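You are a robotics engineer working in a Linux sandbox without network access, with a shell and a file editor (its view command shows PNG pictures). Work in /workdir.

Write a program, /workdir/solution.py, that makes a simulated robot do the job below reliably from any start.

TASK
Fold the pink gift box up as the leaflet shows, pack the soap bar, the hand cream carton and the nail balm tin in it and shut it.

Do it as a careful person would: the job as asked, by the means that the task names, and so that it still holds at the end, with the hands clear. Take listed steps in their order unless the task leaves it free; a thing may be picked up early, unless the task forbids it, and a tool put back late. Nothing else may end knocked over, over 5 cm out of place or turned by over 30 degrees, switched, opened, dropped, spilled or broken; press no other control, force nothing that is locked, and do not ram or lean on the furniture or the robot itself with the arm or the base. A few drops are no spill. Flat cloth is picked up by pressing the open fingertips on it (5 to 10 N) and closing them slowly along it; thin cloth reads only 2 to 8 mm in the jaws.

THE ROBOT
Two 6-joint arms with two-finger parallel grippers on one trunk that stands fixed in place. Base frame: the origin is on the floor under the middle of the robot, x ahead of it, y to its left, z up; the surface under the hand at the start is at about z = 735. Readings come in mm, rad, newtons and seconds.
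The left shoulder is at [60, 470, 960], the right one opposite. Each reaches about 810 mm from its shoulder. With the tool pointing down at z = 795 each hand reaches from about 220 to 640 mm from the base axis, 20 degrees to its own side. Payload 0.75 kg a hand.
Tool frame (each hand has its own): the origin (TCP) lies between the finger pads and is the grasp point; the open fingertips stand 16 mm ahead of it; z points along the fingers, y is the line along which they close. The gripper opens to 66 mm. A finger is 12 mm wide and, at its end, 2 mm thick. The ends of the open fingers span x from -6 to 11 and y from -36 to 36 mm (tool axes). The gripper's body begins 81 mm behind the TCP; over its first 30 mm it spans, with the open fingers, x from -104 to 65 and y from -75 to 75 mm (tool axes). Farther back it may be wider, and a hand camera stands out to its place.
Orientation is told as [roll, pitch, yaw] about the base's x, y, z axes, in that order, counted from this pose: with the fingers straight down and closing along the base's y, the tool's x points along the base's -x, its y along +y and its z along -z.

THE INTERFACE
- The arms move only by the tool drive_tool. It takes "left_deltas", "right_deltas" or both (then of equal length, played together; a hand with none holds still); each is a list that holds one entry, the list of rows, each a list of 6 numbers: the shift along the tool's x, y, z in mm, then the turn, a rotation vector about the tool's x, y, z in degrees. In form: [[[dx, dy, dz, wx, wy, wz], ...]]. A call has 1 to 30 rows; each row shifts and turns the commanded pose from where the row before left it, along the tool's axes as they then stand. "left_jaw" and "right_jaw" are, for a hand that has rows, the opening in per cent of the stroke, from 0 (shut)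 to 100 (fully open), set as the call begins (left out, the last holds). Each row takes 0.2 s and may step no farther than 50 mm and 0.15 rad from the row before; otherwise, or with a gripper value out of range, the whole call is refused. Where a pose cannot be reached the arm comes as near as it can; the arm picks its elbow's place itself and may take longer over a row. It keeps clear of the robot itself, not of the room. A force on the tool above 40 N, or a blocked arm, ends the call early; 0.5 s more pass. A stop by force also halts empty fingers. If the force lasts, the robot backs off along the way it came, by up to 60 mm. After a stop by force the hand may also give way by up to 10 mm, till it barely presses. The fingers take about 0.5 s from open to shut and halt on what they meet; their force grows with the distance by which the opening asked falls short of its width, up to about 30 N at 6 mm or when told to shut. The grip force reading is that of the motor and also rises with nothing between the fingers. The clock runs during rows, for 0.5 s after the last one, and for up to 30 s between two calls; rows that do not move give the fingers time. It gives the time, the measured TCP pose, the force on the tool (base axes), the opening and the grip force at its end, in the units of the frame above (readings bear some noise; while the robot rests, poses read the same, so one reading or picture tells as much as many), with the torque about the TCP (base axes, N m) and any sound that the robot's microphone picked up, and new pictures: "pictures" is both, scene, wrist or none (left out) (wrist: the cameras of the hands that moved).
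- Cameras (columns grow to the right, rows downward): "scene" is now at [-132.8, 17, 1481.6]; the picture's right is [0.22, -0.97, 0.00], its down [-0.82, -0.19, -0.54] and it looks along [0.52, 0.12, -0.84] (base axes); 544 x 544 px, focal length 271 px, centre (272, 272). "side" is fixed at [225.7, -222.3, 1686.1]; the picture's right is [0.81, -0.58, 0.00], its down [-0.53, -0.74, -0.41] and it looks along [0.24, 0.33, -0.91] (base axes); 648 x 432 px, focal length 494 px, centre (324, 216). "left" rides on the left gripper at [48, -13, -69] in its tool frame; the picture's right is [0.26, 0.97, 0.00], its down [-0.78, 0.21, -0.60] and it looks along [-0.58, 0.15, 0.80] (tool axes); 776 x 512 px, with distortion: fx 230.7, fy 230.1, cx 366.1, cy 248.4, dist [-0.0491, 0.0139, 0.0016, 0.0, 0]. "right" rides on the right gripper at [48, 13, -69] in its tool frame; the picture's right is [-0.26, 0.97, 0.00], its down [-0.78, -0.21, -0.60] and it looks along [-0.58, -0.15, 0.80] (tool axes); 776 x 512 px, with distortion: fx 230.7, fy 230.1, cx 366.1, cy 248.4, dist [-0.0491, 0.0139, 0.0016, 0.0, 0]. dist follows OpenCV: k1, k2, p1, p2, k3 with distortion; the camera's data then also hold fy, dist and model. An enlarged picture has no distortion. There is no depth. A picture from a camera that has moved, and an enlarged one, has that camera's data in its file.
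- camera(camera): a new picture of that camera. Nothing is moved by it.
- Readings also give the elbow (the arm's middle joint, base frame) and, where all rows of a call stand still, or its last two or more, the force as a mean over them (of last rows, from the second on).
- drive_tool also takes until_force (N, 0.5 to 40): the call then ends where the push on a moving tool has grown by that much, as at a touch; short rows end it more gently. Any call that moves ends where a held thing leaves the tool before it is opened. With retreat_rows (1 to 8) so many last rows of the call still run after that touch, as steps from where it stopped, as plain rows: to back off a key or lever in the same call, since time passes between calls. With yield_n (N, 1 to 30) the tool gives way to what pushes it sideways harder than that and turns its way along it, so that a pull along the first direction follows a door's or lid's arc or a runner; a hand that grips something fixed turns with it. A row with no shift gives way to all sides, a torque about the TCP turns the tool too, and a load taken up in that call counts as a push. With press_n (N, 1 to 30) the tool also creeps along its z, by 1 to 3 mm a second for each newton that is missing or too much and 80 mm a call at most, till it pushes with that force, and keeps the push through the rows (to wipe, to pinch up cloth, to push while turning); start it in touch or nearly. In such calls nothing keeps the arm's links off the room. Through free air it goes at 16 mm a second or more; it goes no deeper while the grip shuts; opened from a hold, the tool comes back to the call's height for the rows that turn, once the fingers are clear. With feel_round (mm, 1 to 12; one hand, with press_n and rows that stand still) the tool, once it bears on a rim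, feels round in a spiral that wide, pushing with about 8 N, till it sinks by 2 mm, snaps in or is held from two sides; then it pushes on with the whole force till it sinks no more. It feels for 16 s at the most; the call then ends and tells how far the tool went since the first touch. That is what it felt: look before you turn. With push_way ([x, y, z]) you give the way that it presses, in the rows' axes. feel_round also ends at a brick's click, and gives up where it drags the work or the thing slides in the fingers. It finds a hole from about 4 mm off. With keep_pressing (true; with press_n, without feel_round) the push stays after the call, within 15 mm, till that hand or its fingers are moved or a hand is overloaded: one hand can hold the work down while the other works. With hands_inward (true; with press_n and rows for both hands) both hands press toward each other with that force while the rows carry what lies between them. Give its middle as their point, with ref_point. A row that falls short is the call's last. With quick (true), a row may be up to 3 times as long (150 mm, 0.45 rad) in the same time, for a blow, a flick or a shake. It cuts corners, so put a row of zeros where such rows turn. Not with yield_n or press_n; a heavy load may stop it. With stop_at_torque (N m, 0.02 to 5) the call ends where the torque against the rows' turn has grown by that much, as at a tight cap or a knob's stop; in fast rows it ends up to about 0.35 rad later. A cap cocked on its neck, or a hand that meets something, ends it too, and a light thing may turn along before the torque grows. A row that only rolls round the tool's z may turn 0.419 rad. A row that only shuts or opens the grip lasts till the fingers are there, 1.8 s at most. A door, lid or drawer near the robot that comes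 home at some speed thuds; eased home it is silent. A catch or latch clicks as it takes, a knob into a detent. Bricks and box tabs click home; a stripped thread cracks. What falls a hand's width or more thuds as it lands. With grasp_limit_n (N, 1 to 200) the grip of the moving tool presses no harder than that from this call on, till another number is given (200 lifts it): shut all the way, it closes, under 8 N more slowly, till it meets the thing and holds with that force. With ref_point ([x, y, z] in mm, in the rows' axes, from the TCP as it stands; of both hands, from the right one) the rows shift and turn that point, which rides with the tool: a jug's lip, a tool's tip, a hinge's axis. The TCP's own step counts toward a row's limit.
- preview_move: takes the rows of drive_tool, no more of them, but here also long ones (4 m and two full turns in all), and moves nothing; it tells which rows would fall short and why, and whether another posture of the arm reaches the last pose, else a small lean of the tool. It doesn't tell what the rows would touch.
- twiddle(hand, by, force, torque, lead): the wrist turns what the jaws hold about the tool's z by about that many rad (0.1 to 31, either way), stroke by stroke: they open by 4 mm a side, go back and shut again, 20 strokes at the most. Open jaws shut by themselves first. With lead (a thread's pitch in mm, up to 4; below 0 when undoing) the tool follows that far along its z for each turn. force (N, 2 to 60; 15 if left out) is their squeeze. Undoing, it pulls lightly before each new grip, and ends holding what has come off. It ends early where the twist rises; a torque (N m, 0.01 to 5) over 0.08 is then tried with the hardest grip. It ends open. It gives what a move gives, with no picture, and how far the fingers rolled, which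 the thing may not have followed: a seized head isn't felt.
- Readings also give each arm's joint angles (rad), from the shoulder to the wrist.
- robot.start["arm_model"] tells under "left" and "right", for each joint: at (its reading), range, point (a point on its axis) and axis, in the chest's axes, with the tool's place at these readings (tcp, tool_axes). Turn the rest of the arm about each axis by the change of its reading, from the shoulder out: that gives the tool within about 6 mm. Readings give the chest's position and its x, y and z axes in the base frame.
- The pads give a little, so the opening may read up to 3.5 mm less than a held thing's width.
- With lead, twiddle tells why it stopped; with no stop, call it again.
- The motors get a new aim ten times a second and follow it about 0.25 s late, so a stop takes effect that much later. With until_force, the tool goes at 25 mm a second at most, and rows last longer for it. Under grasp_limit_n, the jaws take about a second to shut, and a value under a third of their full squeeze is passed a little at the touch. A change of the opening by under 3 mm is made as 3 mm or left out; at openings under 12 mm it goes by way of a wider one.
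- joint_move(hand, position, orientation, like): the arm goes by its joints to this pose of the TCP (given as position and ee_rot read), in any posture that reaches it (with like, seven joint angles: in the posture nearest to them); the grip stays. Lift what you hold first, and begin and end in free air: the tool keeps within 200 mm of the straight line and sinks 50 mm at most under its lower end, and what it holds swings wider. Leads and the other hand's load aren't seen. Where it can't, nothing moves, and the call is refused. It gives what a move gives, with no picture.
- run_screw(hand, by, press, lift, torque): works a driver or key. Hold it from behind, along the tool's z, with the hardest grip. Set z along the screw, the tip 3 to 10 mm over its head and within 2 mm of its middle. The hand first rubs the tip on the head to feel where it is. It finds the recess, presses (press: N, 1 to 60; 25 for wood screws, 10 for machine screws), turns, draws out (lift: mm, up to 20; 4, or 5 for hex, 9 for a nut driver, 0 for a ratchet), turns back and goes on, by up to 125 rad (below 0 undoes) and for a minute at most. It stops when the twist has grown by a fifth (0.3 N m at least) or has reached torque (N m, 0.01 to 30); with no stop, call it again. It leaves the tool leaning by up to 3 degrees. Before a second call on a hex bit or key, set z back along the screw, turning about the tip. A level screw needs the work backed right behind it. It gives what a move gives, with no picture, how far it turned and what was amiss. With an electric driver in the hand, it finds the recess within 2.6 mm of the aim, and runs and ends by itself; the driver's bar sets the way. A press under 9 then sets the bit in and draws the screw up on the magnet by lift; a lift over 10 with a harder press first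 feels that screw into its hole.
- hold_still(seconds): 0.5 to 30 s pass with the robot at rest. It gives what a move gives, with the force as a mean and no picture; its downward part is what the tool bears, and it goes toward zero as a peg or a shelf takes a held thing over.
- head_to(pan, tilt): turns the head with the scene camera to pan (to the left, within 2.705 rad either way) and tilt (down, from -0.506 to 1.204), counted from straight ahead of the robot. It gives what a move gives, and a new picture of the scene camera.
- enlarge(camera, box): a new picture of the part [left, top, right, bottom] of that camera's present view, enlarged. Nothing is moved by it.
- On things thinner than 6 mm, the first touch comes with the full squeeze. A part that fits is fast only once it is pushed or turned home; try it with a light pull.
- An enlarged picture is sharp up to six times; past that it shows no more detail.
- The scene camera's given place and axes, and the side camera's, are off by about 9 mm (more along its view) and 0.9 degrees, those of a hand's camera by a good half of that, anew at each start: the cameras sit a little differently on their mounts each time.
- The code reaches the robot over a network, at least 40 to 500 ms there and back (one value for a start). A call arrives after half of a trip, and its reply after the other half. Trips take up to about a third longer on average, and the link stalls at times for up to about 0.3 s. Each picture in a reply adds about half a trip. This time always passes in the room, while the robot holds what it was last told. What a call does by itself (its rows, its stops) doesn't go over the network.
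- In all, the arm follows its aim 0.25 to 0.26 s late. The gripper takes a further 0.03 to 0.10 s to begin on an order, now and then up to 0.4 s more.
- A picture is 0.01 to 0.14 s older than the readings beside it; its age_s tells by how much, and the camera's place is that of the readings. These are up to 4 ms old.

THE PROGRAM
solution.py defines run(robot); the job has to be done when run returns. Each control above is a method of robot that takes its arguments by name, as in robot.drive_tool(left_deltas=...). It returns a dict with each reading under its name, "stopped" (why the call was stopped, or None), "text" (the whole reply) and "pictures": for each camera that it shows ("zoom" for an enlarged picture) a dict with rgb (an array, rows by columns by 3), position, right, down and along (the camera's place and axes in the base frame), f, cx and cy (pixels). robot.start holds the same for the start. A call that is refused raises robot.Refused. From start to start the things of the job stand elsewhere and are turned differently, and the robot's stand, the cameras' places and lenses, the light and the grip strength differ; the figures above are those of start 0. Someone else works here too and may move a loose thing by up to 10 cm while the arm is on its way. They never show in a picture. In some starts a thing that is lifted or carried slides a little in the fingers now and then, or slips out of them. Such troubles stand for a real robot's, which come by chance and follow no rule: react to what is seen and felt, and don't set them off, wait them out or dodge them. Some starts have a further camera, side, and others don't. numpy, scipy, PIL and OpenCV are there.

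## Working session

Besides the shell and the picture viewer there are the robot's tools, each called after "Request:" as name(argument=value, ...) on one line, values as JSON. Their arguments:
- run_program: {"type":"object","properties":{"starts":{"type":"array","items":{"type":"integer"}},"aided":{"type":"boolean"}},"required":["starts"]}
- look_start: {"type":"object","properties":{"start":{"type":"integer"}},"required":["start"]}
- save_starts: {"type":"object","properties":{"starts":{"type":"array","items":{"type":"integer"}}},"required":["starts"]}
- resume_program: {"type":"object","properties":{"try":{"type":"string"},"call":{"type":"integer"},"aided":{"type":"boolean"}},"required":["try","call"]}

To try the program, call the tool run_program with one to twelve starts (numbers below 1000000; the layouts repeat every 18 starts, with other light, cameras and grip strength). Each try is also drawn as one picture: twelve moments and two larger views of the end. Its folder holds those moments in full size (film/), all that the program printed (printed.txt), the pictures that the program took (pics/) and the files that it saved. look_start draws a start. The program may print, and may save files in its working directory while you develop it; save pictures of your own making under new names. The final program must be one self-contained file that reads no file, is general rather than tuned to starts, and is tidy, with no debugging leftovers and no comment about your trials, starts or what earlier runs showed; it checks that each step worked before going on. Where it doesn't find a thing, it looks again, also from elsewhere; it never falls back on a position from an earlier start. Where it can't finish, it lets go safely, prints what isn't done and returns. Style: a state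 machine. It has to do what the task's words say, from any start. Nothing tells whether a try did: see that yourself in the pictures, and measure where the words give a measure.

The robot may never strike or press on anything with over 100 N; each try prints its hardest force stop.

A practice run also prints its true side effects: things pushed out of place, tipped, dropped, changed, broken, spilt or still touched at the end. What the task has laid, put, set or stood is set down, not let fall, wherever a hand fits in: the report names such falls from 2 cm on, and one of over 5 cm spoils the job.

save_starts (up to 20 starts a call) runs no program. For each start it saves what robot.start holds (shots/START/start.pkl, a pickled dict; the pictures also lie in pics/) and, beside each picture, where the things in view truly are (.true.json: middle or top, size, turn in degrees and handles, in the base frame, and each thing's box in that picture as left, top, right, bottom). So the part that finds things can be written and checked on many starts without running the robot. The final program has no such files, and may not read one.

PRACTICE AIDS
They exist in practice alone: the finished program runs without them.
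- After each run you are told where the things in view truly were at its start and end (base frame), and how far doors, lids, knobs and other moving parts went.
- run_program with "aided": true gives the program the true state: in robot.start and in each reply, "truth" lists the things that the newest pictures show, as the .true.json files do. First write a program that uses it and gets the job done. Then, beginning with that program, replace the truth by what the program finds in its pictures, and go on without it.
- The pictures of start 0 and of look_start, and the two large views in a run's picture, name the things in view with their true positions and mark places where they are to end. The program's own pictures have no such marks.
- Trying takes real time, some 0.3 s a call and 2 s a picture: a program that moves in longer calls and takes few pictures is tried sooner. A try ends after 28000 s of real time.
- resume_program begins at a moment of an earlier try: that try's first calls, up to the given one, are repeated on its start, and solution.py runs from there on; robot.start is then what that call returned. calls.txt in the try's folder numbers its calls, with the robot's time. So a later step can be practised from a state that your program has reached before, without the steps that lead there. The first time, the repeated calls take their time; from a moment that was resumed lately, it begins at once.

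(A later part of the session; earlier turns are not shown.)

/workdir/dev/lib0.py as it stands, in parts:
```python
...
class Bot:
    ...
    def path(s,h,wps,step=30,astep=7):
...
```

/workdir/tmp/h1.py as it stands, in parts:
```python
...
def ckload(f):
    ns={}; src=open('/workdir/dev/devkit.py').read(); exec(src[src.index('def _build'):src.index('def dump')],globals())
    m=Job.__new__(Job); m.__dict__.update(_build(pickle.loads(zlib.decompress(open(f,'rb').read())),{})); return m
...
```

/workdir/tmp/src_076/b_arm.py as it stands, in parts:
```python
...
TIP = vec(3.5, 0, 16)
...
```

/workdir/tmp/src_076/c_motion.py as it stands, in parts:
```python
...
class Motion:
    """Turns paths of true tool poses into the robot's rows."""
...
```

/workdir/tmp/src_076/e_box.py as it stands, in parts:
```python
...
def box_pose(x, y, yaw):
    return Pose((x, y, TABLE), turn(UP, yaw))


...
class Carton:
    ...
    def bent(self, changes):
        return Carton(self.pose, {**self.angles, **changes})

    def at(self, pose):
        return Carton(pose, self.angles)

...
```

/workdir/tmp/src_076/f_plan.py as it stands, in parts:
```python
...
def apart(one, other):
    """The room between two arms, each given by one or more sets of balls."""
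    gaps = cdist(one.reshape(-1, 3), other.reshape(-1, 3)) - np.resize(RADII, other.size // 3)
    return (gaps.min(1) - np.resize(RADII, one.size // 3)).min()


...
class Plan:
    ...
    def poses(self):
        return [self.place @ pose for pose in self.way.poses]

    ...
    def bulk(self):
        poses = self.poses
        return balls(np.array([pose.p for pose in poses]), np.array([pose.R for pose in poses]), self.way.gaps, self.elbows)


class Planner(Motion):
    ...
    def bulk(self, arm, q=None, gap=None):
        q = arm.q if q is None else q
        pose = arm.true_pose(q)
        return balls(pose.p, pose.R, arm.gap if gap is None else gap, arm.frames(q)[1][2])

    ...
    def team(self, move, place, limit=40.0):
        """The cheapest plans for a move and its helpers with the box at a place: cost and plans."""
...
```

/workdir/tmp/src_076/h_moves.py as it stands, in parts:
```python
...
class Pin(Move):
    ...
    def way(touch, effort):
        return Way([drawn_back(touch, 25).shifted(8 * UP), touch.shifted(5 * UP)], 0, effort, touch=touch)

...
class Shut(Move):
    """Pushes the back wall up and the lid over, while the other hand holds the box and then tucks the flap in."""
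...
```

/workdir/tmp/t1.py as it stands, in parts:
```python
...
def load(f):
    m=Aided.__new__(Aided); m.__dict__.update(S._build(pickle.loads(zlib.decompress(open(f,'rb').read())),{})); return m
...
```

```bash
cd /workdir && cat src/c_motion.py src/d_finger.py; sed -n 1,60p src/e_box.py
```

```text
# ---------------------------------------------------------------- motion

JOINT_PACE = vec(1.6, 1.6, 1.3, 0.8, 0.8, 0.8)


def tool_pose(point, R, at=TIP):
    """The tool pose that puts the tool's point `at` on `point`."""
    return Pose(np.asarray(point, float) - R @ at, R)


class Motion:
    """Turns paths of true tool poses into the robot's rows."""

    def __init__(self, robot):
        self.robot = robot
        self.arms = {side: Arm(side, robot.start) for side in SIDES}
        self.clicks = 0

    def other(self, arm):
        return self.arms["right" if arm.side == "left" else "left"]

    def note(self, reply):
        self.clicks += str(reply.get("heard", "")).count("click")
        for arm in self.arms.values():
            arm.read(reply)
        return reply

    def line(self, arm, poses, speed, q=None):
        """Joint readings along straight pieces through the poses, `speed` mm a row at the fingertips."""
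        q = arm.q_goal if q is None else q
        here, path = arm.true_pose(q), []
        for goal in poses:
            start, end, w = here(TIP), goal(TIP), rotvec(goal.R @ here.R.T)
            count = int(max(1, np.ceil(np.linalg.norm(end - start) / speed), np.ceil(np.linalg.norm(w) * 200 / max(speed, 10))))
            for share in np.arange(1, count + 1) / count:
                q, miss = arm.solve(tool_pose(start + (end - start) * share, rot(w * share) @ here.R), q)
                if miss > 3:
                    raise Trouble(f"the {arm.side} hand can't reach {np.round(end)}")
                path.append(q)
            here = goal
        return path

    def play(self, arm, path, push=None, jaw=None, rest=1, free=False, **options):
        """Runs a joint path; `push` is a force in N, or one for each row. A free move teaches how the arm droops."""
        pushes = np.atleast_2d(arm.push if push is None else push)
        count = max(len(path), len(pushes)) + rest
        path = list(path) + [path[-1] if len(path) else arm.q_goal] * (count - len(path))
        aims = arm.aims(path, np.vstack([pushes, np.repeat(pushes[-1:], count - len(pushes), 0)]))
        if jaw is not None:
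            options[arm.side + "_jaw"] = float(np.clip(100 * jaw / FULL_GAP, 0, 100))
        idle = self.other(arm)
        while aims:
            idle_aim, (rows, marks) = idle.aim, self.rows(arm, aims)
            reply = self.drive(arm, rows, **options)
            halt = reply["stopped"] or ("out of reach" in reply["text"] and "a pose was out of reach")
            if halt and (arm.laden or "left the tool" not in halt):
                arm.come_to_rest()
                raise Trouble(f"the {arm.side} hand was stopped: {halt}")
            if halt:
                row = re.search(r"row (\d+)", halt)
                marks = [0] + marks[:int(row.group(1)) - 1] if row else marks
                self.drive(idle, self.rows(idle, [idle_aim])[0])
            aims = aims[marks[-1]:]
        if free and not arm.push.any():
            arm.learn_droop(0.5)

    def drive(self, arm, rows, **options):
        """One call of the robot. A stop makes the next rows of both arms count from their readings."""
        reply = self.note(self.robot.drive_tool(**{arm.side + "_deltas": [rows]}, **options))
        if reply["stopped"]:
            for each in self.arms.values():
                each.aim = each.reading
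        return reply

    @staticmethod
    def rows(arm, aims):
        """One call's rows toward the aims, and how many aims are reached after each row."""
        rows, marks, done = [], [], 0
        while len(rows) < 30 and done < len(aims):
            step, back = arm.aim.twist_to(aims[done]), arm.aim.R.T
            parts = 1 + int(max(np.linalg.norm(step[:3]) / 48, np.linalg.norm(step[3:]) / 0.145))
            rows.append((np.r_[back @ step[:3], np.degrees(back @ step[3:])] / parts).tolist())
            arm.aim = arm.aim.nudged(step / parts)
            done += parts == 1
            marks.append(done)
        return rows, marks

    def move(self, arm, *poses, speed=20, free=False, **options):
        """Moves the tool in straight pieces through the poses."""
        path = self.line(arm, poses, speed)
        if free and path and speed > 8:
            last = path[-2] if len(path) > 1 else arm.q_goal
            path[-1:] = [last + (path[-1] - last) * share for share in (0.55, 0.85, 1.0)]
        self.play(arm, path, free=free, **options)

    def press(self, arm, force):
        self.play(arm, [], np.linspace(arm.push, -force * UP, 3))

    def wait(self, seconds):
        self.note(self.robot.hold_still(seconds=seconds))

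    def settle(self, arm, goal, within=1.2, tries=4):
        """Corrects a free hand until its fingertips read close to the goal."""
        q = arm.solve(goal, arm.q)[0]
        for _ in range(tries):
            if np.linalg.norm(arm.true_pose()(TIP) - goal(TIP)) < within:
                break
            arm.q_goal = arm.q.copy()
            self.play(arm, [(q + arm.q) / 2, q], free=True)


# ---------------------------------------------------------------- fingers in the hand cameras

def finger_corners(finger, gap=FULL_GAP, length=34.0):
    """Corners of the last `length` mm of a finger (+1 or -1) in the tool frame, the tip's four first."""
    tip = [(x, y, 0) for y in (-0.42, 1.29) for x in (-1.37, 8.33)]
    flare = [(-0.35, 0.095), (0.24, 0.095), (-0.377, 0.43), (0.206, 0.43)]
    root = [(x + dx * length, y + dy * length, -length) for (x, y, _), (dx, dy) in zip(tip, flare)]
    return (np.array(tip + root) + (0, gap / 2, 16)) * (1, finger, 1)


def steepest(profile, offsets):
    """Per row: the height and the interpolated place of the profile's peak."""
    best = profile.argmax(1)
    rows, k = np.arange(len(best)), np.clip(best, 1, profile.shape[1] - 2)
    before, peak, after = profile[rows, k - 1], profile[rows, k], profile[rows, k + 1]
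    fine = np.clip(0.5 * (before - after) / np.minimum(before - 2 * peak + after, -1e-9), -1, 1)
    return np.where(best == k, peak, 0), offsets[k] + fine * (offsets[1] - offsets[0])


def find_mount(picture, sign):
    """The hand camera's pose in the tool frame, from the outline of the open fingers."""
    along = unit(vec(-0.5778, 0.153 * sign, 0.8017))
    right = unit(cross(cross(along, vec(0.256 * sign, 0.9667, 0)), along))
    nominal = Pose((47.5, -12.6 * sign, -69.4), np.c_[right, cross(along, right), along])
    view, x = View(picture, nominal), np.zeros(6)
    for radius in (36, 24, 12, 6, 3, 3):
        pose, points, normals = nominal.nudged(x), [], []
        for corners in (finger_corners(1), finger_corners(-1)):
            uv = view.project(corners, pose)
            hull = ConvexHull(uv).vertices
            for a, b in zip(hull, np.roll(hull, -1)):
                length = np.linalg.norm(uv[b] - uv[a])
                if min(a, b) < 4 and length > 5:
                    for share in np.linspace(2 / length, 1 - 2 / length, int(min(12, length / 2.5))):
                        points.append(corners[a] + (corners[b] - corners[a]) * share)
                        normals.append((uv[b] - uv[a])[::-1] * (1, -1) / length)
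        points, normals = np.array(points), np.array(normals)
        offsets = np.arange(-radius - 3, radius + 3.1, 0.5)
        uv = view.project(points, pose)
        light = view.sample(view.light, uv[:, None] + offsets[:, None] * normals[:, None])
        rise, shift = steepest((light[:, 8:-4] - light[:, 4:-8]) * (light[:, :-12] < 100), offsets[6:-6])
        seen = rise > 20
        edges = uv + shift[:, None] * normals

        def misfit(x):
            across = ((view.project(points, nominal.nudged(x)) - edges) * normals).sum(1)
            return np.r_[across[seen], x[:3] / 10, x[3:] / 0.015]
        fit = least_squares(misfit, x, loss="soft_l1" if radius > 6 else "cauchy", f_scale=max(0.5, radius / 8),
                            x_scale=[1, 1, 1, 0.005, 0.005, 0.005])
        x = fit.x
    return nominal.nudged(x), (np.abs(fit.fun[:-6]) < 0.7).sum() / len(points)


# ---------------------------------------------------------------- the blank
# Box frame: origin on the table under the floor's middle, x to the right, y toward the lid.

CARD = 1.5
HALF_X, HALF_Y, HEIGHT = 86.0, 59.5, 52.0
SET_SHARE = 0.615  # the share of a bend that a crease keeps


def both_halves(half):
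    return half + [(-x, y) for x, y in reversed(half)]


def make_panels():
    """name: (parent, a point of the hinge, the hinge's axis, outline in the flat blank)."""
    panels = {
        "floor": (None, (0, 59.5), (-1, 0), both_halves([(86, -59.5), (86, 59.5)])),
        "front": ("floor", (0, -59.5), (-1, 0), both_halves([(86, -111.5), (86, -59.5)])),
        "rim": ("front", (0, -111.5), (-1, 0), both_halves([(84.4, -116.2), (84.4, -111.5)])),
        "inner": ("rim", (0, -116.2), (-1, 0), both_halves([(31, -167.1), (33, -169.2), (63, -169.2), (65, -167.1),
                                                             (82, -167.1), (84.4, -116.2)])),
        "back": ("floor", (0, 59.5), (1, 0), both_halves([(86, 59.5), (86, 111.5)])),
        "lid": ("back", (0, 111.5), (1, 0), both_halves([(82.6, 111.5), (82.6, 224)])),
        "flap": ("lid", (0, 224), (1, 0), both_halves([(78.5, 224), (66.6, 269.3)])),
    }
    for side, s in (("left", -1), ("right", 1)):
        def mirrored(outline, sy=1):
            return [(s * x, sy * y) for x, y in outline][::s * sy]
        ear = [(88, 57.2), (137.2, 57.2), (137.3, 96.2), (127.3, 116.4), (88, 116.4)]
        wing = [(82.6, 117.2), (92.5, 119.9), (100.4, 125.2), (107.6, 132.9), (115.9, 144.4), (127.6, 167.3),
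                (127.6, 203), (82.6, 220.5)]
        wall = [(86, -57.2), (138.5, -57.2), (138.5, 57.2), (86, 57.2)]
        panels[side] = ("floor", (s * 86, 0), (0, -s), mirrored(wall))
        panels[side + " front ear"] = (side, (0, -57.2), (-1, 0), mirrored(ear, -1))
        panels[side + " back ear"] = (side, (0, 57.2), (1, 0), mirrored(ear))
        panels[side + " wing"] = ("lid", (s * 82.6, 0), (0, -s), mirrored(wing))
    return panels


PANELS = make_panels()
OUTLINE = np.array(both_halves([
    (31, -167.1), (33, -169.2), (63, -169.2), (65, -167.1), (82, -167.1), (84.4, -116.6), (88, -116.4),
    (127.3, -116.4), (137.3, -96.2), (137.2, -57), (138.5, -57), (138.5, 57), (137.2, 57), (137.3, 96.2),
    (127.3, 116.4), (88, 116.4), (82.6, 117.2), (92.5, 119.9), (100.4, 125.2), (107.6, 132.9), (115.9, 144.4),
    (127.6, 167.3), (127.6, 203), (82.6, 220.5), (78.5, 224), (66.6, 269.3)]))


def outline_samples(polygon, step=4.0):
    """Points along a counter-clockwise polygon, clear of its corners, with the edges' directions."""
    points, directions = [], []
    for a, b in zip(polygon, np.roll(polygon, -1, 0)):
        length = np.linalg.norm(b - a)
        if length > 8:
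            for share in np.linspace(2.5 / length, 1 - 2.5 / length, max(2, int(length / step))):
                points.append(a + (b - a) * share)
                directions.append((b - a) / length)
    return np.array(points), np.array(directions)
```

```bash
cd /workdir && ls runs/076_start110/film runs/076_start103/film runs/076_start105/film | tr '\n' ' '; echo; for d in runs/07[01]_start*; do echo -n "${d##*/}: "; python3 - $d <<'E'
import sys,glob
sys.path.insert(0,'tmp')
import pickle,zlib,numpy as np
fs=sorted(glob.glob(sys.argv[1]+'/look_*.pkl'))
if fs:
    e=pickle.load(open(fs[-1],'rb'))['extra']; print(np.round(e['best'][0]),e['what'],end=' ')
E
grep -E "^ +(ajar|ready|in|off) " $d/out.txt | head -4 | sed -E 's/.*lid=([0-9]+) fla=(-?[0-9]+).*/\1\/\2/' | tr '\n' ' '; echo; done; ls runs/076_start105/pics | grep png | sort -n | tail -12 | tr '\n' ' '; grep -c hold_still runs/076_start1*/calls.txt | cut -d/ -f2,3 | tr '\n' ' '
```

```text
runs/076_start103/film: 00_0s.png 01_56s.png 02_143s.png 03_232s.png 04_364s.png 05_715s.png 06_885s.png 07_1210s.png 08_1488s.png 09_1833s.png 10_2510s.png 11_2650s.png  runs/076_start105/film: 00_0s.png 01_54s.png 02_115s.png 03_238s.png 04_376s.png 05_581s.png 06_801s.png 07_1014s.png 08_1250s.png 09_1712s.png 10_2110s.png 11_2577s.png  runs/076_start110/film: 00_0s.png 01_78s.png 02_184s.png 03_361s.png 04_699s.png 05_974s.png 06_1340s.png 07_1842s.png 08_2522s.png 09_2943s.png 10_3453s.png 11_4027s.png 
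070_start67: [338. 141. -60.] shut the lid 56/68 58/68 57/107 73/100 
070_start70: [341. 111. -43.] shut the lid 54/66 57/66 52/108 72/100 
070_start71: [339. 138. -43.] shut the lid 55/68 57/68 53/110 75/99 
070_start72: [339.  78. -44.] shut the lid 59/68 60/68 57/112 76/99 
070_start73: [395. 114. -44.] shut the lid 54/66 56/66 56/91 70/2 
070_start74: [335.   9. -44.] shut the lid 61/68 62/68 62/122 78/98 
070_start75: [335.   7. -45.] shut the lid 59/64 58/64 54/114 73/100 
070_start76: [336.  75. -44.] shut the lid 56/67 58/67 54/108 76/100 
070_start77: [343.  42. -62.] fold the left wing 
070_start78: [313.  72. -43.] shut the lid 58/64 60/64 60/108 80/96 
070_start79: [318.  41. -12.] move the box 
070_start80: [336. 202. -44.] shut the lid 56/68 57/68 55/104 76/99 
071_start81: [336.  75. -44.] move the box 
071_start82: [335.  13. -44.] shut the lid 57/66 58/66 58/112 79/97 
071_start83: [319.  10. -26.] shut the lid 56/67 58/67 58/109 78/97 
071_start84: [316. 142. -42.] shut the lid 57/68 57/68 56/107 75/99 
071_start85: [337. 172. -76.] move the box 
071_start86: [ 312.  -14. -139.] shut the lid 63/69 61/69 62/121 82/96 
071_start87: [362. 172. -45.] shut the lid 55/69 60/69 62/115 76/98 
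071_start88: [333.  76. -11.] roll the front wall in 
071_start89: [339. 144. -44.] shut the lid 55/70 58/70 58/108 79/96 
071_start91: [384. 133. -45.] shut the lid 55/68 55/68 52/98 70/-2 
071_start95: [339.  44. -44.] shut the lid 58/67 61/67 62/112 79/97 
071_start97: [363. 171. -44.] shut the lid 55/65 58/65 58/108 75/99 
1331_zoom.png 1332_zoom.png 1333_zoom.png 1336_zoom.png 1343_zoom.png 1344_zoom.png 1345_zoom.png 1346_zoom.png 1347_zoom.png 1349_zoom.png 1359_zoom.png 1386_zoom.png 076_start100/calls.txt:13 076_start101/calls.txt:13 076_start102/calls.txt:13 076_start103/calls.txt:17 076_start104/calls.txt:13 076_start105/calls.txt:13 076_start106/calls.txt:13 076_start107/calls.txt:13 076_start108/calls.txt:14 076_start109/calls.txt:13 076_start110/calls.txt:42 076_start111/calls.txt:12 
```

```bash
cd /workdir && cat tmp/x6.py; cat tmp/h1.py | head -30; python3 - <<'E'
import cv2,numpy as np
ims=[cv2.imread(f) for f in ['runs/076_start110/film/08_2522s.png','runs/076_start110/film/09_2943s.png','runs/076_start110/film/10_3453s.png','runs/076_start103/film/10_2510s.png']]
print(ims[0].shape)
h=ims[0].shape[0]
cv2.imwrite('tmp/a.png',np.hstack([cv2.resize(i[int(h*.27):int(h*.67),int(h*.25):int(h*.65)],(320,320),interpolation=cv2.INTER_CUBIC) for i in ims]))
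E
cat runs/076_start110/pics/1056_zoom.json | head -c 900
```

```text
from h1 import *
Motion.say=lambda *a:None
for d in sorted(glob.glob('/workdir/runs/07[01]_start*')):
    fs=[f for f in cks(d) if 'shut' in f]; n=re.findall(r'(\d+) t=.* shut the lid',open(d+'/out.txt').read())
    if not n: continue
    j=ckload(d+f'/ck_shut_lid_{n[0]}.pkl'); m=Shut(j.box); c,ps=j.team(m,j.carton.pose); R=ps[1].way.poses[1].R; lean=np.degrees(np.arcsin(R[1,2]))
    print(d[-2:],xyy(j.carton.pose).round(),'%.1f'%c,'push %.0f'%np.degrees(np.arcsin(-ps[0].way.poses[-1].R[1,2])),'lean %.0f ovh %.0f'%(lean,(13.5 if R[1,0]>0 else 20.5)-lean))
import sys; sys.path.insert(0,'/workdir/tmp')
from env import *
import zlib,re,os
def ckload(f):
    ns={}; src=open('/workdir/dev/devkit.py').read(); exec(src[src.index('def _build'):src.index('def dump')],globals())
    m=Job.__new__(Job); m.__dict__.update(_build(pickle.loads(zlib.decompress(open(f,'rb').read())),{})); return m
def cks(d): return sorted(glob.glob(d+'/ck_*.pkl'),key=lambda f:int(re.search(r'_(\d+)\.pkl',f)[1]))
if __name__=='__main__':
  ims=[]
  for s,n in ((69,927),(61,787),(61,812),(66,1005),(66,967),(41,804)):
    d=f'/workdir/runs/066_start{s}'; f=min(glob.glob(d+'/gift_*.pkl'),key=lambda f:abs(int(f[-8:-4])-n)); v,e=kept(f); j=ckload(cks(d)[-1])
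    side='left' if (s,n) in((61,812),(66,1005)) else 'right'
    v.grey=j.arms[side].lens.grey; g=[g for g in make_gifts() if g.name==e['name_']][0]; guess=Pose(*e['guess'])
    sh=g.shade(v,np.linalg.norm(guess.p-v.pose.p)); c=v.project(guess((0,0,g.size[2]))+np.array([(a,b,0) for a in(-10,10) for b in(-10,10)]))
    print(f[-25:],np.round(v.grey,2).tolist(),[np.round(v.sample(g.tint(v,w),c),2).tolist() for w,_,_ in g.tints],v.rgb[int(c[0,1]),int(c[0,0])])
    ims.append(cv2.resize(np.vstack([v.rgb[...,::-1],np.uint8(np.dstack([sh*127+128]*3))]),(210,280),interpolation=cv2.INTER_AREA))
  tile(ims,6)
(400, 640, 3)
{"position": [-125.3, 4.1, 1488.2], "right": [0.0489, -0.9988, 0.0], "down": [-0.7954, -0.0389, -0.6048], "along": [0.6041, 0.0295, -0.7964], "f": 906.2, "cx": 295.7, "cy": 350.5, "age_s": 0.047}
```

```bash
cd /workdir && cat src/j_track.py; sed -n '/def tracker/,$p' src/k_watch.py | head -60; grep -n "def zoom" -A16 src/k_watch.py
```

```text
# ---------------------------------------------------------------- following the box in the pictures

def edge_samples(name):
    """Points on a panel's cut edges and on its own crease, each with a step onward and one outward, and which lie on the crease."""
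    points, directions = outline_samples(np.array(PANELS[name][3], float))

    def on_crease(panel):
        _, point, axis, outline = PANELS[panel]
        along = np.array(outline) @ axis
        return (np.abs((points - point) @ axis[::-1]) < 0.1) & (along.min() < points @ axis) & (points @ axis < along.max())
    own = ~np.any([on_crease(child) & (PANELS[child][0] == name) for child in PANELS], axis=0)
    samples = np.stack([points, points + directions, points + directions[:, ::-1] * (1, -1) * ~on_crease(name)[:, None]], 1)
    return np.pad(samples[own], ((0, 0), (0, 0), (0, 1))), on_crease(name)[own]


EDGE_SAMPLES = {name: edge_samples(name) for name in PANELS if name != "floor"}
FACE_SAMPLES = {name: points[(points[:, :2] @ PANEL_EDGES[name][:, :2].T + PANEL_EDGES[name][:, 2] < -4).all(1)][::2]
                for name, points in PANEL_POINTS.items()}
CREASES = [name for name in PANELS if name not in ("floor", "inner")]


def with_crease(carton, name, angle):
    """The rim's two creases count as one, and a box that lies on its back rocks with the back crease."""
    if name == "rim":
        return curled(carton, carton.angles["front"], min(angle, 180))
    angle = min(angle, 90) if name == "back" else angle
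    return carton.bent({"floor": angle, name: angle} if name == "back" and carton.angles["floor"] else {name: angle})


def crease_of(carton, name):
    return carton.angles[name] + (name == "rim") * carton.angles["inner"]


class Belief:
    """What is known before looking: the first guess is expected, and creases are loose where guesses differ or after a mishap."""

    def __init__(self, guesses, mishap):
        self.expected = guesses[0]
        self.loose = [name for name in CREASES if mishap or np.ptp([crease_of(guess, name) for guess in guesses]) > 1]

    def creases(self, carton):
        """The creases worth measuring: not those that were never bent, nor those that the tabs hold."""
        angles = carton.angles
        return [name for name in CREASES if not (angles["front"] == 90 and name in LOCKED)
                and (name in self.loose or angles[PANELS[name][0] if "ear" in name else name] > 8)]

    def favour(self, carton):
        """A loose crease is likeliest as expected, and else rather low; the others have hardly moved."""
        total = 0.0
        for name in CREASES:
            angle = crease_of(carton, name)
            off = angle - crease_of(self.expected, name)
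            total += 5 * np.exp(-(off / 12) ** 2) - angle / 25 if name in self.loose else -1.5 * np.log1p((off / 6) ** 2)
        return total


class Tracker:
    """Fits the box's place and creases to the edges and the pink of one picture."""

    def __init__(self, view, bulks):
        self.view, self.eye, self.balls = view, view.pose.p, np.vstack(bulks) - view.pose.p
        logs = np.log(view.smooth + 50)
        down, right = np.gradient(logs, axis=(0, 1))
        tensor = cv2.GaussianBlur(np.dstack([(down * down).sum(2), (right * down).sum(2), (right * right).sum(2)]), (0, 0), 0.8)
        energy = tensor[..., 0] + tensor[..., 2] + 1e-9
        step, ridge = (cv2.morphologyEx(image, cv2.MORPH_TOPHAT, np.ones((5, 5))) for image in (np.sqrt(energy), logs[..., 1]))
        low, high = np.percentile(view.pink, (25, 93))
        self.sharp = np.dstack([tensor * (step / (step + 0.015) / energy)[..., None], ridge ** 2 / (ridge ** 2 + 0.008)])
        self.soft = 2 * cv2.GaussianBlur(self.sharp, (0, 0), 3)
        self.pink = np.float32(np.clip((view.pink - low) / (high - low) / 0.25 - 1, 0, 1))

    def unhidden(self, points):
        """Which points are in the picture and behind neither the platform nor an arm."""
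        rays = points - self.eye
        over_deck = self.eye[0] + rays[:, 0] * np.minimum(1, (DECK - self.eye[2]) / rays[:, 2])
        along = unit(rays) @ self.balls.T
        behind = (self.balls ** 2).sum(1) - along ** 2 < (np.resize(RADII, len(self.balls)) + 6) ** 2
        return self.view.shows(points) & (over_deck > DECK_FRONT + 6) & ~behind.any(1)

    def edges(self, carton):
        """Points along all edges, on the card's face that is toward the camera or else on top of it."""
        edges = []
        for name, (samples, _) in EDGE_SAMPLES.items():
            frame = carton.frame(name)
            facing = np.clip(4 * unit(self.eye - frame(samples[0, 0])) @ frame.R[:, 2], -1, 1)
            sideways = 1 - np.maximum(0, (samples[:, 2:] - samples[:, :1]) @ frame.R[2])
            edges.append(frame(samples + facing * sideways[..., None] * CARD / 2 * UP))
        return np.vstack(edges)

    def visible(self, carton, edges):
        seen = np.concatenate([~on_crease | (carton.angles[name] > 25) for name, (_, on_crease) in EDGE_SAMPLES.items()])
        return seen & carton.unhidden(edges[:, 0], self.eye) & self.unhidden(edges[:, 0])

    def features(self, carton):
        """The points on edges and on faces that the camera should see."""
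        edges = self.edges(carton)
        faces = np.vstack([carton.frame(name)(points) for name, points in FACE_SAMPLES.items()])
        return edges[self.visible(carton, edges)], faces[self.unhidden(faces)]

    @staticmethod
    def sample(image, uv):
        return cv2.remap(image, np.float32(uv - 0.5).reshape(-1, uv.shape[-2], 2), None, cv2.INTER_LINEAR)

    def along(self, edges, image, offsets=0):
        """How clearly the picture has these edges; a cut edge that faces up shows as a bright line."""
        uv = self.view.project(edges[..., :2, :])
        x, y = np.moveaxis(unit(uv[..., 1, :] - uv[..., 0, :] + 1e-9), -1, 0)
        yy, xy, xx, ridge = np.moveaxis(self.sample(image, uv[..., 0, :] + offsets), -1, 0)
        return yy * x * x - 2 * xy * x * y + xx * y * y + ridge * np.maximum(0, edges[..., 2, 2] - edges[..., 0, 2])

    def support(self, edges, faces, image):
        return self.along(edges, image), self.sample(self.pink, self.view.project(faces))

    def score(self, carton):
        edges, faces = self.features(carton)
        if min(len(edges), len(faces)) < 5:
            return -np.inf
        lines, pinks = self.support(edges, faces, self.sharp)
        seen = unit(edges[:, 0] - self.eye) * np.linalg.norm(carton.pose.p - self.eye)
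        crowd = np.maximum(0, 1 - cdist(seen, seen) / 5).sum(1)
        return ((lines - 0.2) / crowd).sum() + 0.3 * (pinks - 1).sum()

    def agreement(self, carton):
        """The share of the expected edges that the picture shows."""
        edges, faces = self.features(carton)
        return (self.support(edges, faces, self.sharp)[0] > 0.35).mean() if min(len(edges), len(faces)) > 20 else 0.0

    def slide(self, carton, reach=24, step=4):
        """The best place on a grid of shifts and turns; a turn counts by its way 150 mm from the middle."""
        edges, faces = self.features(carton)
        steps = np.arange(-reach, reach + 1, step)
        shifts, best = np.array(list(product(steps, steps, [0]))), (-np.inf, Pose())
        for way in steps if min(len(edges), len(faces)) > 20 else ():
            spin = pivot(edges[:, 0].mean(0), UP, np.degrees(way / 150))
            lines, pinks = self.support(spin(edges[::3]) + shifts[:, None, None], spin(faces[::5]) + shifts[:, None], self.soft)
            scores = lines.mean(1) + 0.3 * pinks.mean(1)
            best = max(best, (scores.max(), spin.shifted(shifts[scores.argmax()])), key=lambda fit: fit[0])
        return carton.at(best[1] @ carton.pose)

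    def best(self, cartons, belief):
        return max(cartons, key=lambda carton: self.score(carton) + belief.favour(carton))

    def bend(self, carton, name, reach, belief):
        """The box with the best angle of one crease."""
        angles = crease_of(carton, name) + np.arange(-reach, reach + 1, 2)
        angles = [angle for angle in angles if -30 * ("ear" in name) <= angle <= 180] + [crease_of(belief.expected, name)]
        return self.best([with_crease(carton, name, angle) for angle in angles], belief)

    def refine(self, carton, creases):
        """Moves the box and the given creases together until its edges lie on the nearest ones of the picture."""
        def changed(x):
            moved = carton.at(carton.pose.nudged(vec(x[0], x[1], 0, 0, 0, x[2] / 150)))
            for name, turned in zip(creases, x[3:]):
                moved = with_crease(moved, name, crease_of(carton, name) + turned)
            return moved
        x = np.zeros(3 + len(creases))
        for radius in (6, 3, 2):
            edges = self.edges(changed(x))
            seen, uv = self.visible(changed(x), edges), self.view.project(edges)
            normals, offsets = unit(uv[:, 1] - uv[:, 0] + 1e-9)[:, ::-1] * (1, -1), np.arange(-radius - 0.5, radius + 0.6, 0.5)
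            strength, shift = steepest(self.along(edges[:, None], self.sharp, offsets[:, None] * normals[:, None]), offsets)
            seen, targets = seen & (strength > 0.3), uv[:, 0] + shift[:, None] * normals

            def misfit(x):
                across = ((self.view.project(self.edges(changed(x))[:, 0]) - targets) * normals).sum(1)
                return np.r_[across[seen], x[:3] / 30, np.tile(x[3:] / 10, 8)]
            x = least_squares(misfit, x, loss="cauchy", f_scale=radius / 3, max_nfev=6).x
        return changed(x)

    def fit(self, guess, belief):
        """The box near a guess, though its loose creases may stand at any angle."""
        creases = belief.creases(guess)
        carton = self.refine(self.slide(guess), [])
        for name in creases:
            carton = self.bend(carton, name, 70, belief) if name in belief.loose else carton
        carton = self.refine(carton, creases)
        for name in creases:
            carton = self.bend(carton, name, 14, belief)
        return self.refine(carton, [])

    def locate(self, guesses, belief):
        """The best fit near any guess. The front wall's crease and its rim's can stand in for each other, so all pairs are tried."""
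        carton = self.best([self.fit(guess, belief) for guess in guesses], belief)
        if carton.angles["front"] > 83:
            return carton.bent(LOCKED)  # only the tabs can hold it that steep
        if "rim" not in belief.loose:
            return carton
        pairs = sorted((self.bend(curled(carton, front, 56), "rim", 56, belief) for front in range(20, 60, 2)), key=self.score)
        return self.best([carton] + [self.refine(pair, ["front", "rim"]) for pair in pairs[-4:]], belief)
    def tracker(self, carton, reach=250):
        points = carton.points()
        middle = np.maximum((points.min(0) + points.max(0)) / 2, (DECK_FRONT + 160, -np.inf, 0))
        return Tracker(self.zoom(middle, reach), [self.bulk(arm) for arm in self.arms.values()])

    def look(self):
        """Finds the box again: as the last move should have left it or as it was, else moved away, bent or rocked by mishap."""
        guesses = self.guesses or [self.carton]
        floor, back = (guesses[0].angles[name] for name in ("floor", "back"))
        rocked = [guesses[0].bent({"floor": 0 if floor else back})] if back > 25 else []
        for reach, mishap in ((0, False), (380, False), (0, True), (480, True)):
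            belief, starts = Belief(guesses, mishap), guesses + rocked * mishap
            if reach:
                tracker = self.tracker(guesses[0], reach)
                starts = sorted((tracker.refine(tracker.slide(start, reach / 3, reach / 48), []) for start in starts),
                                key=tracker.score, reverse=True)
            tracker = self.tracker(starts[0])
            best = tracker.locate(starts, belief)
            self.seen(tracker, best, guesses)
            if tracker.agreement(best) > 0.6:
                self.carton, self.guesses = best, []
                return
        raise Trouble("the box can't be made out")

    def sight_blank(self, view):
        """A camera's pose in the frame of the flat blank with its weight, or None."""
        best, most = None, 60
        for box, wide in ((self.carton.pose, ()), (self.carton.pose, (30, 20)), (find_blank(view)[0], (30, 20))):
            pose, weight, count = fit_flat(view, box, wide + (12, 6, 3, 3)) if box else (None, None, 0)
            if count > most and np.linalg.norm((self.carton.pose @ box.inv() @ pose).p - view.pose.p) < 40:
                best, most = (box.inv() @ pose, weight), count
        self.say([most])
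        return best

    def visit(self, arm, point, away, aside, roll):
        """Takes a hand to a viewpoint, or as near to it as it reaches well."""
        bearing = bearing_of(point - arm.pivots[1])
        ways = []
        for back in range(-60, 300, 30):
            R = turn(UP, bearing) @ turn((1, 0, 0), aside) @ turn((0, 1, 0), -away - back / 10) \
                @ turn(UP, arm.sign * roll) @ TOOL_DOWN
            pose = tool_pose(point - back * pointing(bearing), R)
            ways.append(Way([self.carton.pose.inv() @ pose], FULL_GAP, (back / 80) ** 2))
        plans = self.team(Move("look", ways, [Stage.of(self.box)], sides=[arm.side]), self.carton.pose)[1]
        for plan in plans:
            self.travel(arm, plan.path[0], FULL_GAP)
        return bool(plans)

    def fit_arms(self, sightings, guess):
        """Fits both arms' errors and the blank's place to the cameras' poses over the blank."""
        arms = list(self.arms.values())

        def unpack(x):
            box = guess.nudged(vec(20 * x[0], 20 * x[1], 0, 0, 0, 0.025 * x[2]))
            return box, dict(zip(arms, x[3:].reshape(2, -1) * ERROR_SPREAD))

        def misfit(x):
            box, errors = unpack(x)
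            return np.concatenate([weight @ arm.camera_pose(q, errors[arm]).twist_to(box @ pose)
                                   for arm, q, pose, weight in sightings] + [x])
26:    def zoom(self, point, reach):
27-        """An enlarged scene picture that shows `reach` mm round a point, less the dark platform that would overexpose it."""
28-        pose = self.head_error @ self.head.pose
29-        left, top, right, bottom = self.head.window(point, reach, pose)
30-        deck = self.head.project([(DECK_FRONT, point[1] + aside, DECK) for aside in (-reach, reach)], pose)[:, 1].max()
31-        rise = np.clip(bottom - deck - 2, 0, top)
32-        return View(self.enlarged("scene", (left, top - rise, right, bottom - rise)), pose, self.head.grey)
33-
34-    def enlarged(self, camera, box):
35-        """An enlarged picture. The exposure flickers, so one that is washed out is taken again and the darkest kept."""
36-        pictures, whites = [], []
37-        while len(pictures) < 5 and min(whites, default=1) > 0.15:
38-            pictures.append(self.robot.enlarge(camera=camera, box=[int(edge) for edge in box])["pictures"]["zoom"])
39-            whites.append((pictures[-1]["rgb"][..., 1] > 252).mean())
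40-        return pictures[np.argmin(whites)]
41-
42-    def glance(self, arm):
```

View /workdir/tmp/a.png

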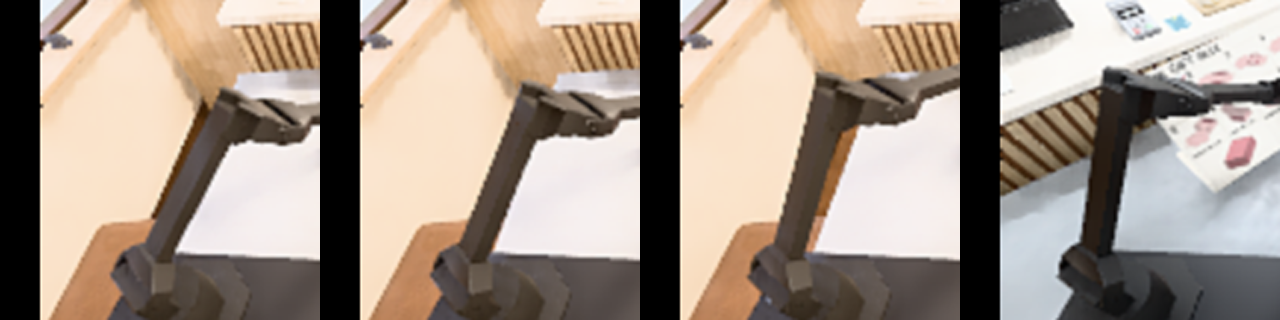

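```bash
cd /workdir && cat tmp/env.py; cat > tmp/x13.py <<'E'
from h1 import *
Motion.say=lambda *a:None
j=ckload(sorted(glob.glob('/workdir/runs/071_start97/ck_shut_lid_*'))[-1])
j.fixtures={}
j.carton=j.carton.bent({'back':35,'lid':0,'flap':67})
for name,st in dict(s103=(363,172,-60),s110=(363,150,-60),s110b=(387,172,-60),s110c=(387,140,-60),s105=(363,172,-44),s109=(363,108,-44),s100=(339,12,-44),s101=(315,76,-60),s102=(315,140,-44),s104=(315,-20,-140),s106=(339,108,-44),s107=(339,12,-12),s91=(387,140,-44)).items():
    j.carton=j.carton.at(box_pose(*st))
    m=Shut(j.box); c,ps=j.team(m,j.carton.pose)
    if not ps: print(name,'none'); continue
    R=ps[1].way.poses[1].R; lean=np.degrees(np.arcsin(R[1,2]))
    print(name,st,'%.1f'%c,'push %.0f'%np.degrees(np.arcsin(-ps[0].way.poses[-1].R[1,2])),ps[0].way.poses[-1].R[1,0]>0,'lean %.0f ovh %.0f'%(lean,(13.5 if R[1,0]>0 else 20.5)-lean),'apart %.0f'%apart(ps[1].bulk,ps[0].bulk[9:12]),[p(TIP).round()[1:].astype(int).tolist() for p in ps[1].way.poses[1:-1]])
E
cd tmp && python3 x13.py; cd ..; sed -n '/^def apart/,/^$/p;/def team/,/^$/p' src/f_plan.py; grep -n "^def press_on" -A10 src/*.py
```

```text
import sys,glob; sys.path.insert(0,'/workdir/tmp')
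from truth import *
from viz import load,rect
for f in sorted(glob.glob('/workdir/src/[a-z]_*.py')): exec(compile(open(f).read(),f,'exec'))
np.set_printoptions(suppress=True,linewidth=200,precision=1)
POSES=np.load('/workdir/tmp/poses.npy')
def tpose(i): p=POSES[i%18]; return box_pose(p[0],p[1],np.degrees(p[2]))
def xyy(p): return np.r_[p.p[:2],np.degrees(np.arctan2(p.R[1,0],p.R[0,0]))]
def tile(ims,cols,path='/workdir/tmp/a.png'):
    ims=list(ims); ims+=[ims[0]*0]*(-len(ims)%cols)
    cv2.imwrite(path,np.vstack([np.hstack(ims[i:i+cols]) for i in range(0,len(ims),cols)]))
def kept(f):
    d=pickle.load(open(f,'rb')); R=d['R']
    v=View(dict(rgb=cv2.imdecode(d['png'],1),f=d['focal'][0],fy=d['focal'][1],cx=d['centre'][0],cy=d['centre'][1],dist=d['dist'],right=R[:,0],down=R[:,1],along=R[:,2],position=d['p'])); return v,d['extra']
def draw_layout(l,polys=(),tag=''):
    b=l['brink']; im=np.where(b[...,None]>0,255,(120,170,220)).astype(np.uint8)[::-1,::-1]; im=cv2.resize(im,None,fx=1.2,fy=1.2,interpolation=0).copy()
    def px(P): P=np.asarray(P); return np.c_[(800-P[:,1])*0.3,(1000-P[:,0])*0.3].astype(np.int32)
    def poly(P,c): cv2.polylines(im,[px(P)],True,c,1)
    poly([(190,-700),(190,700)],(0,0,0)); poly(box_pose(*l['box'])(np.c_[OUTLINE,0*OUTLINE[:,0]]),(0,0,255))
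    poly(box_pose(*l['easel'])([(-210,0,0),(210,0,0),(210,193,0),(-210,193,0)]),(90,90,90))
    for g in make_gifts()+[Tray()]: poly(box_pose(*l['things'][g.name])(g.corners[:20]),(0,140,0))
    for P,c in polys: poly(P,c)
    for y in (-200,0,200,400): cv2.circle(im,tuple(px([(190,y)])[0]),2+2*(y==0),(0,0,0),-1)
    im=im[60:275,45:375].copy(); cv2.putText(im,str(tag),(300,15),0,0.5,(255,0,0),1); im[0]=im[:,0]=0; return im
def apart(one, other):
    """The room between two arms, each given by one or more sets of balls."""
    gaps = cdist(one.reshape(-1, 3), other.reshape(-1, 3)) - np.resize(RADII, other.size // 3)
    return (gaps.min(1) - np.resize(RADII, one.size // 3)).min()

    def team(self, move, place, limit=40.0):
        """The cheapest plans for a move and its helpers with the box at a place: cost and plans."""
        squeeze = (max(0, 8 - self.free(place(move.swept))) / 2.5) ** 2
        best = []
        for arm in (self.arms[side] for side in move.sides):
            helps = None
            works = (work for work in self.rank(move, place, arm)
                     if squeeze + work.cost < limit and squeeze + work.cost + self.tightness(work) < limit)
            for work in islice(works, 16):
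                helps = helps or [self.rank(helper, place, self.other(arm)) for helper, _ in move.helpers]
                cost, plans = squeeze + work.cost + work.tightness, [work]
                for ranked, (_, stages) in zip(helps, move.helpers):
                    extra, plan = self.best(ranked, work.bulk[stages], (limit - cost) / 0.6)
                    cost, plans = cost + 0.6 * extra, plans + [plan]
                if cost < limit:
                    limit, best = cost, plans
        return limit if best else np.inf, best

src/h_moves.py:31:def press_on(box, name, spot, R, finger, gap):
src/h_moves.py-32-    """The tool pose at which one finger, with its tip over a spot, just touches a panel's outer face."""
src/h_moves.py-33-    frame, edges = box.frame(name), PANEL_EDGES[name]
src/h_moves.py-34-    pose = tool_pose(frame(vec(*spot, 0)), R, TIP + (0, finger * (gap / 2 + 0.4), 0))
src/h_moves.py-35-    skin = (frame.inv() @ pose)((SKIN + (0, gap / 2, 0)) * (1, finger, 1) if gap else SHUT_SKIN)
src/h_moves.py-36-    over = (skin[:, :2] @ edges[:, :2].T + edges[:, 2] < 0).all(1)
src/h_moves.py-37-    return pose.shifted(-frame.R[:, 2] * (skin[over, 2].max() + CARD / 2))
src/h_moves.py-38-
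src/h_moves.py-39-
src/h_moves.py-40-def pad(finger, gap, depth=0.0):
src/h_moves.py-41-    """The point of a finger's inner face that lies `depth` behind its tip."""Traceback (most recent call last):
  File "/workdir/tmp/x13.py", line 8, in <module>
    m=Shut(j.box); c,ps=j.team(m,j.carton.pose)
                        ~~~~~~^^^^^^^^^^^^^^^^^
  File "/workdir/src/f_plan.py", line 209, in team
    squeeze = (max(0, 8 - self.free(place(move.swept))) / 2.5) ** 2
                          ~~~~~~~~~^^^^^^^^^^^^^^^^^^^
  File "/workdir/src/f_plan.py", line 152, in free
    return min(fixture.distance(points) for name, fixture in self.fixtures.items() if name not in apart_from)
ValueError: min() iterable argument is empty
```

```bash
cd /workdir && sed -i "s/^j.fixtures={}/j.fixtures={'easel':Solid(box_pose(900,700,-45)(EASEL))}/" tmp/x13.py && (cd tmp && python3 x13.py); python3 - <<'E'
import cv2,numpy as np
ims=[cv2.imread(f) for f in ['runs/076_start110/film/08_2522s.png','runs/076_start110/film/09_2943s.png','runs/076_start110/film/10_3453s.png','runs/076_start103/film/10_2510s.png']]
top=np.hstack([cv2.resize(i[120:250,240:370],(320,320),interpolation=cv2.INTER_CUBIC) for i in ims])
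import glob
rows=[top]
for s in (87,91):
    fs=sorted(glob.glob(f'runs/071_start{s}/snap_*'))[:4]
    rows.append(np.hstack([cv2.resize(cv2.imread(f),(320,320),interpolation=cv2.INTER_AREA) for f in fs]))
cv2.imwrite('tmp/a.png',np.vstack(rows))
E
```

```text
s103 (363, 172, -60) 6.3 push 40 True lean 34 ovh -20 apart 37 [[-88, 85], [-74, 80], [-71, 75], [-66, 70], [-61, 67], [-57, 67], [-48, 67]]
s110 (363, 150, -60) 5.0 push 40 True lean 26 ovh -12 apart 25 [[-90, 85], [-76, 80], [-72, 75], [-68, 71], [-63, 67], [-58, 66], [-50, 66]]
s110b (387, 172, -60) 7.8 push 40 True lean 34 ovh -20 apart 37 [[-88, 85], [-74, 80], [-71, 75], [-66, 70], [-61, 67], [-57, 67], [-48, 67]]
s110c (387, 140, -60) 6.6 push 40 True lean 26 ovh -12 apart 31 [[-90, 85], [-76, 80], [-72, 75], [-68, 71], [-63, 67], [-58, 66], [-50, 66]]
s105 (363, 172, -44) 4.1 push 40 False lean 34 ovh -14 apart 30 [[-89, 85], [-75, 80], [-72, 75], [-67, 70], [-62, 67], [-58, 67], [-49, 67]]
s109 (363, 108, -44) 3.7 push 40 True lean 26 ovh -12 apart 23 [[-90, 85], [-76, 80], [-72, 75], [-68, 71], [-63, 67], [-58, 66], [-50, 66]]
s100 (339, 12, -44) 3.9 push 40 True lean 18 ovh -4 apart 13 [[-91, 86], [-77, 81], [-73, 76], [-69, 72], [-64, 68], [-59, 66], [-52, 66]]
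s101 (315, 76, -60) 3.8 push 40 True lean 26 ovh -12 apart 23 [[-90, 85], [-76, 80], [-72, 75], [-68, 71], [-63, 67], [-58, 66], [-50, 66]]
s102 (315, 140, -44) 3.7 push 40 True lean 26 ovh -12 apart 23 [[-90, 85], [-76, 80], [-72, 75], [-68, 71], [-63, 67], [-58, 66], [-50, 66]]
s104 (315, -20, -140) 3.9 push 40 True lean 18 ovh -4 apart 13 [[-91, 86], [-77, 81], [-73, 76], [-69, 72], [-64, 68], [-59, 66], [-52, 66]]
s106 (339, 108, -44) 3.7 push 40 True lean 26 ovh -12 apart 23 [[-90, 85], [-76, 80], [-72, 75], [-68, 71], [-63, 67], [-58, 66], [-50, 66]]
s107 (339, 12, -12) 3.9 push 40 True lean 18 ovh -4 apart 13 [[-91, 86], [-77, 81], [-73, 76], [-69, 72], [-64, 68], [-59, 66], [-52, 66]]
s91 (387, 140, -44) 3.8 push 40 True lean 26 ovh -12 apart 23 [[-90, 85], [-76, 80], [-72, 75], [-68, 71], [-63, 67], [-58, 66], [-50, 66]]
```

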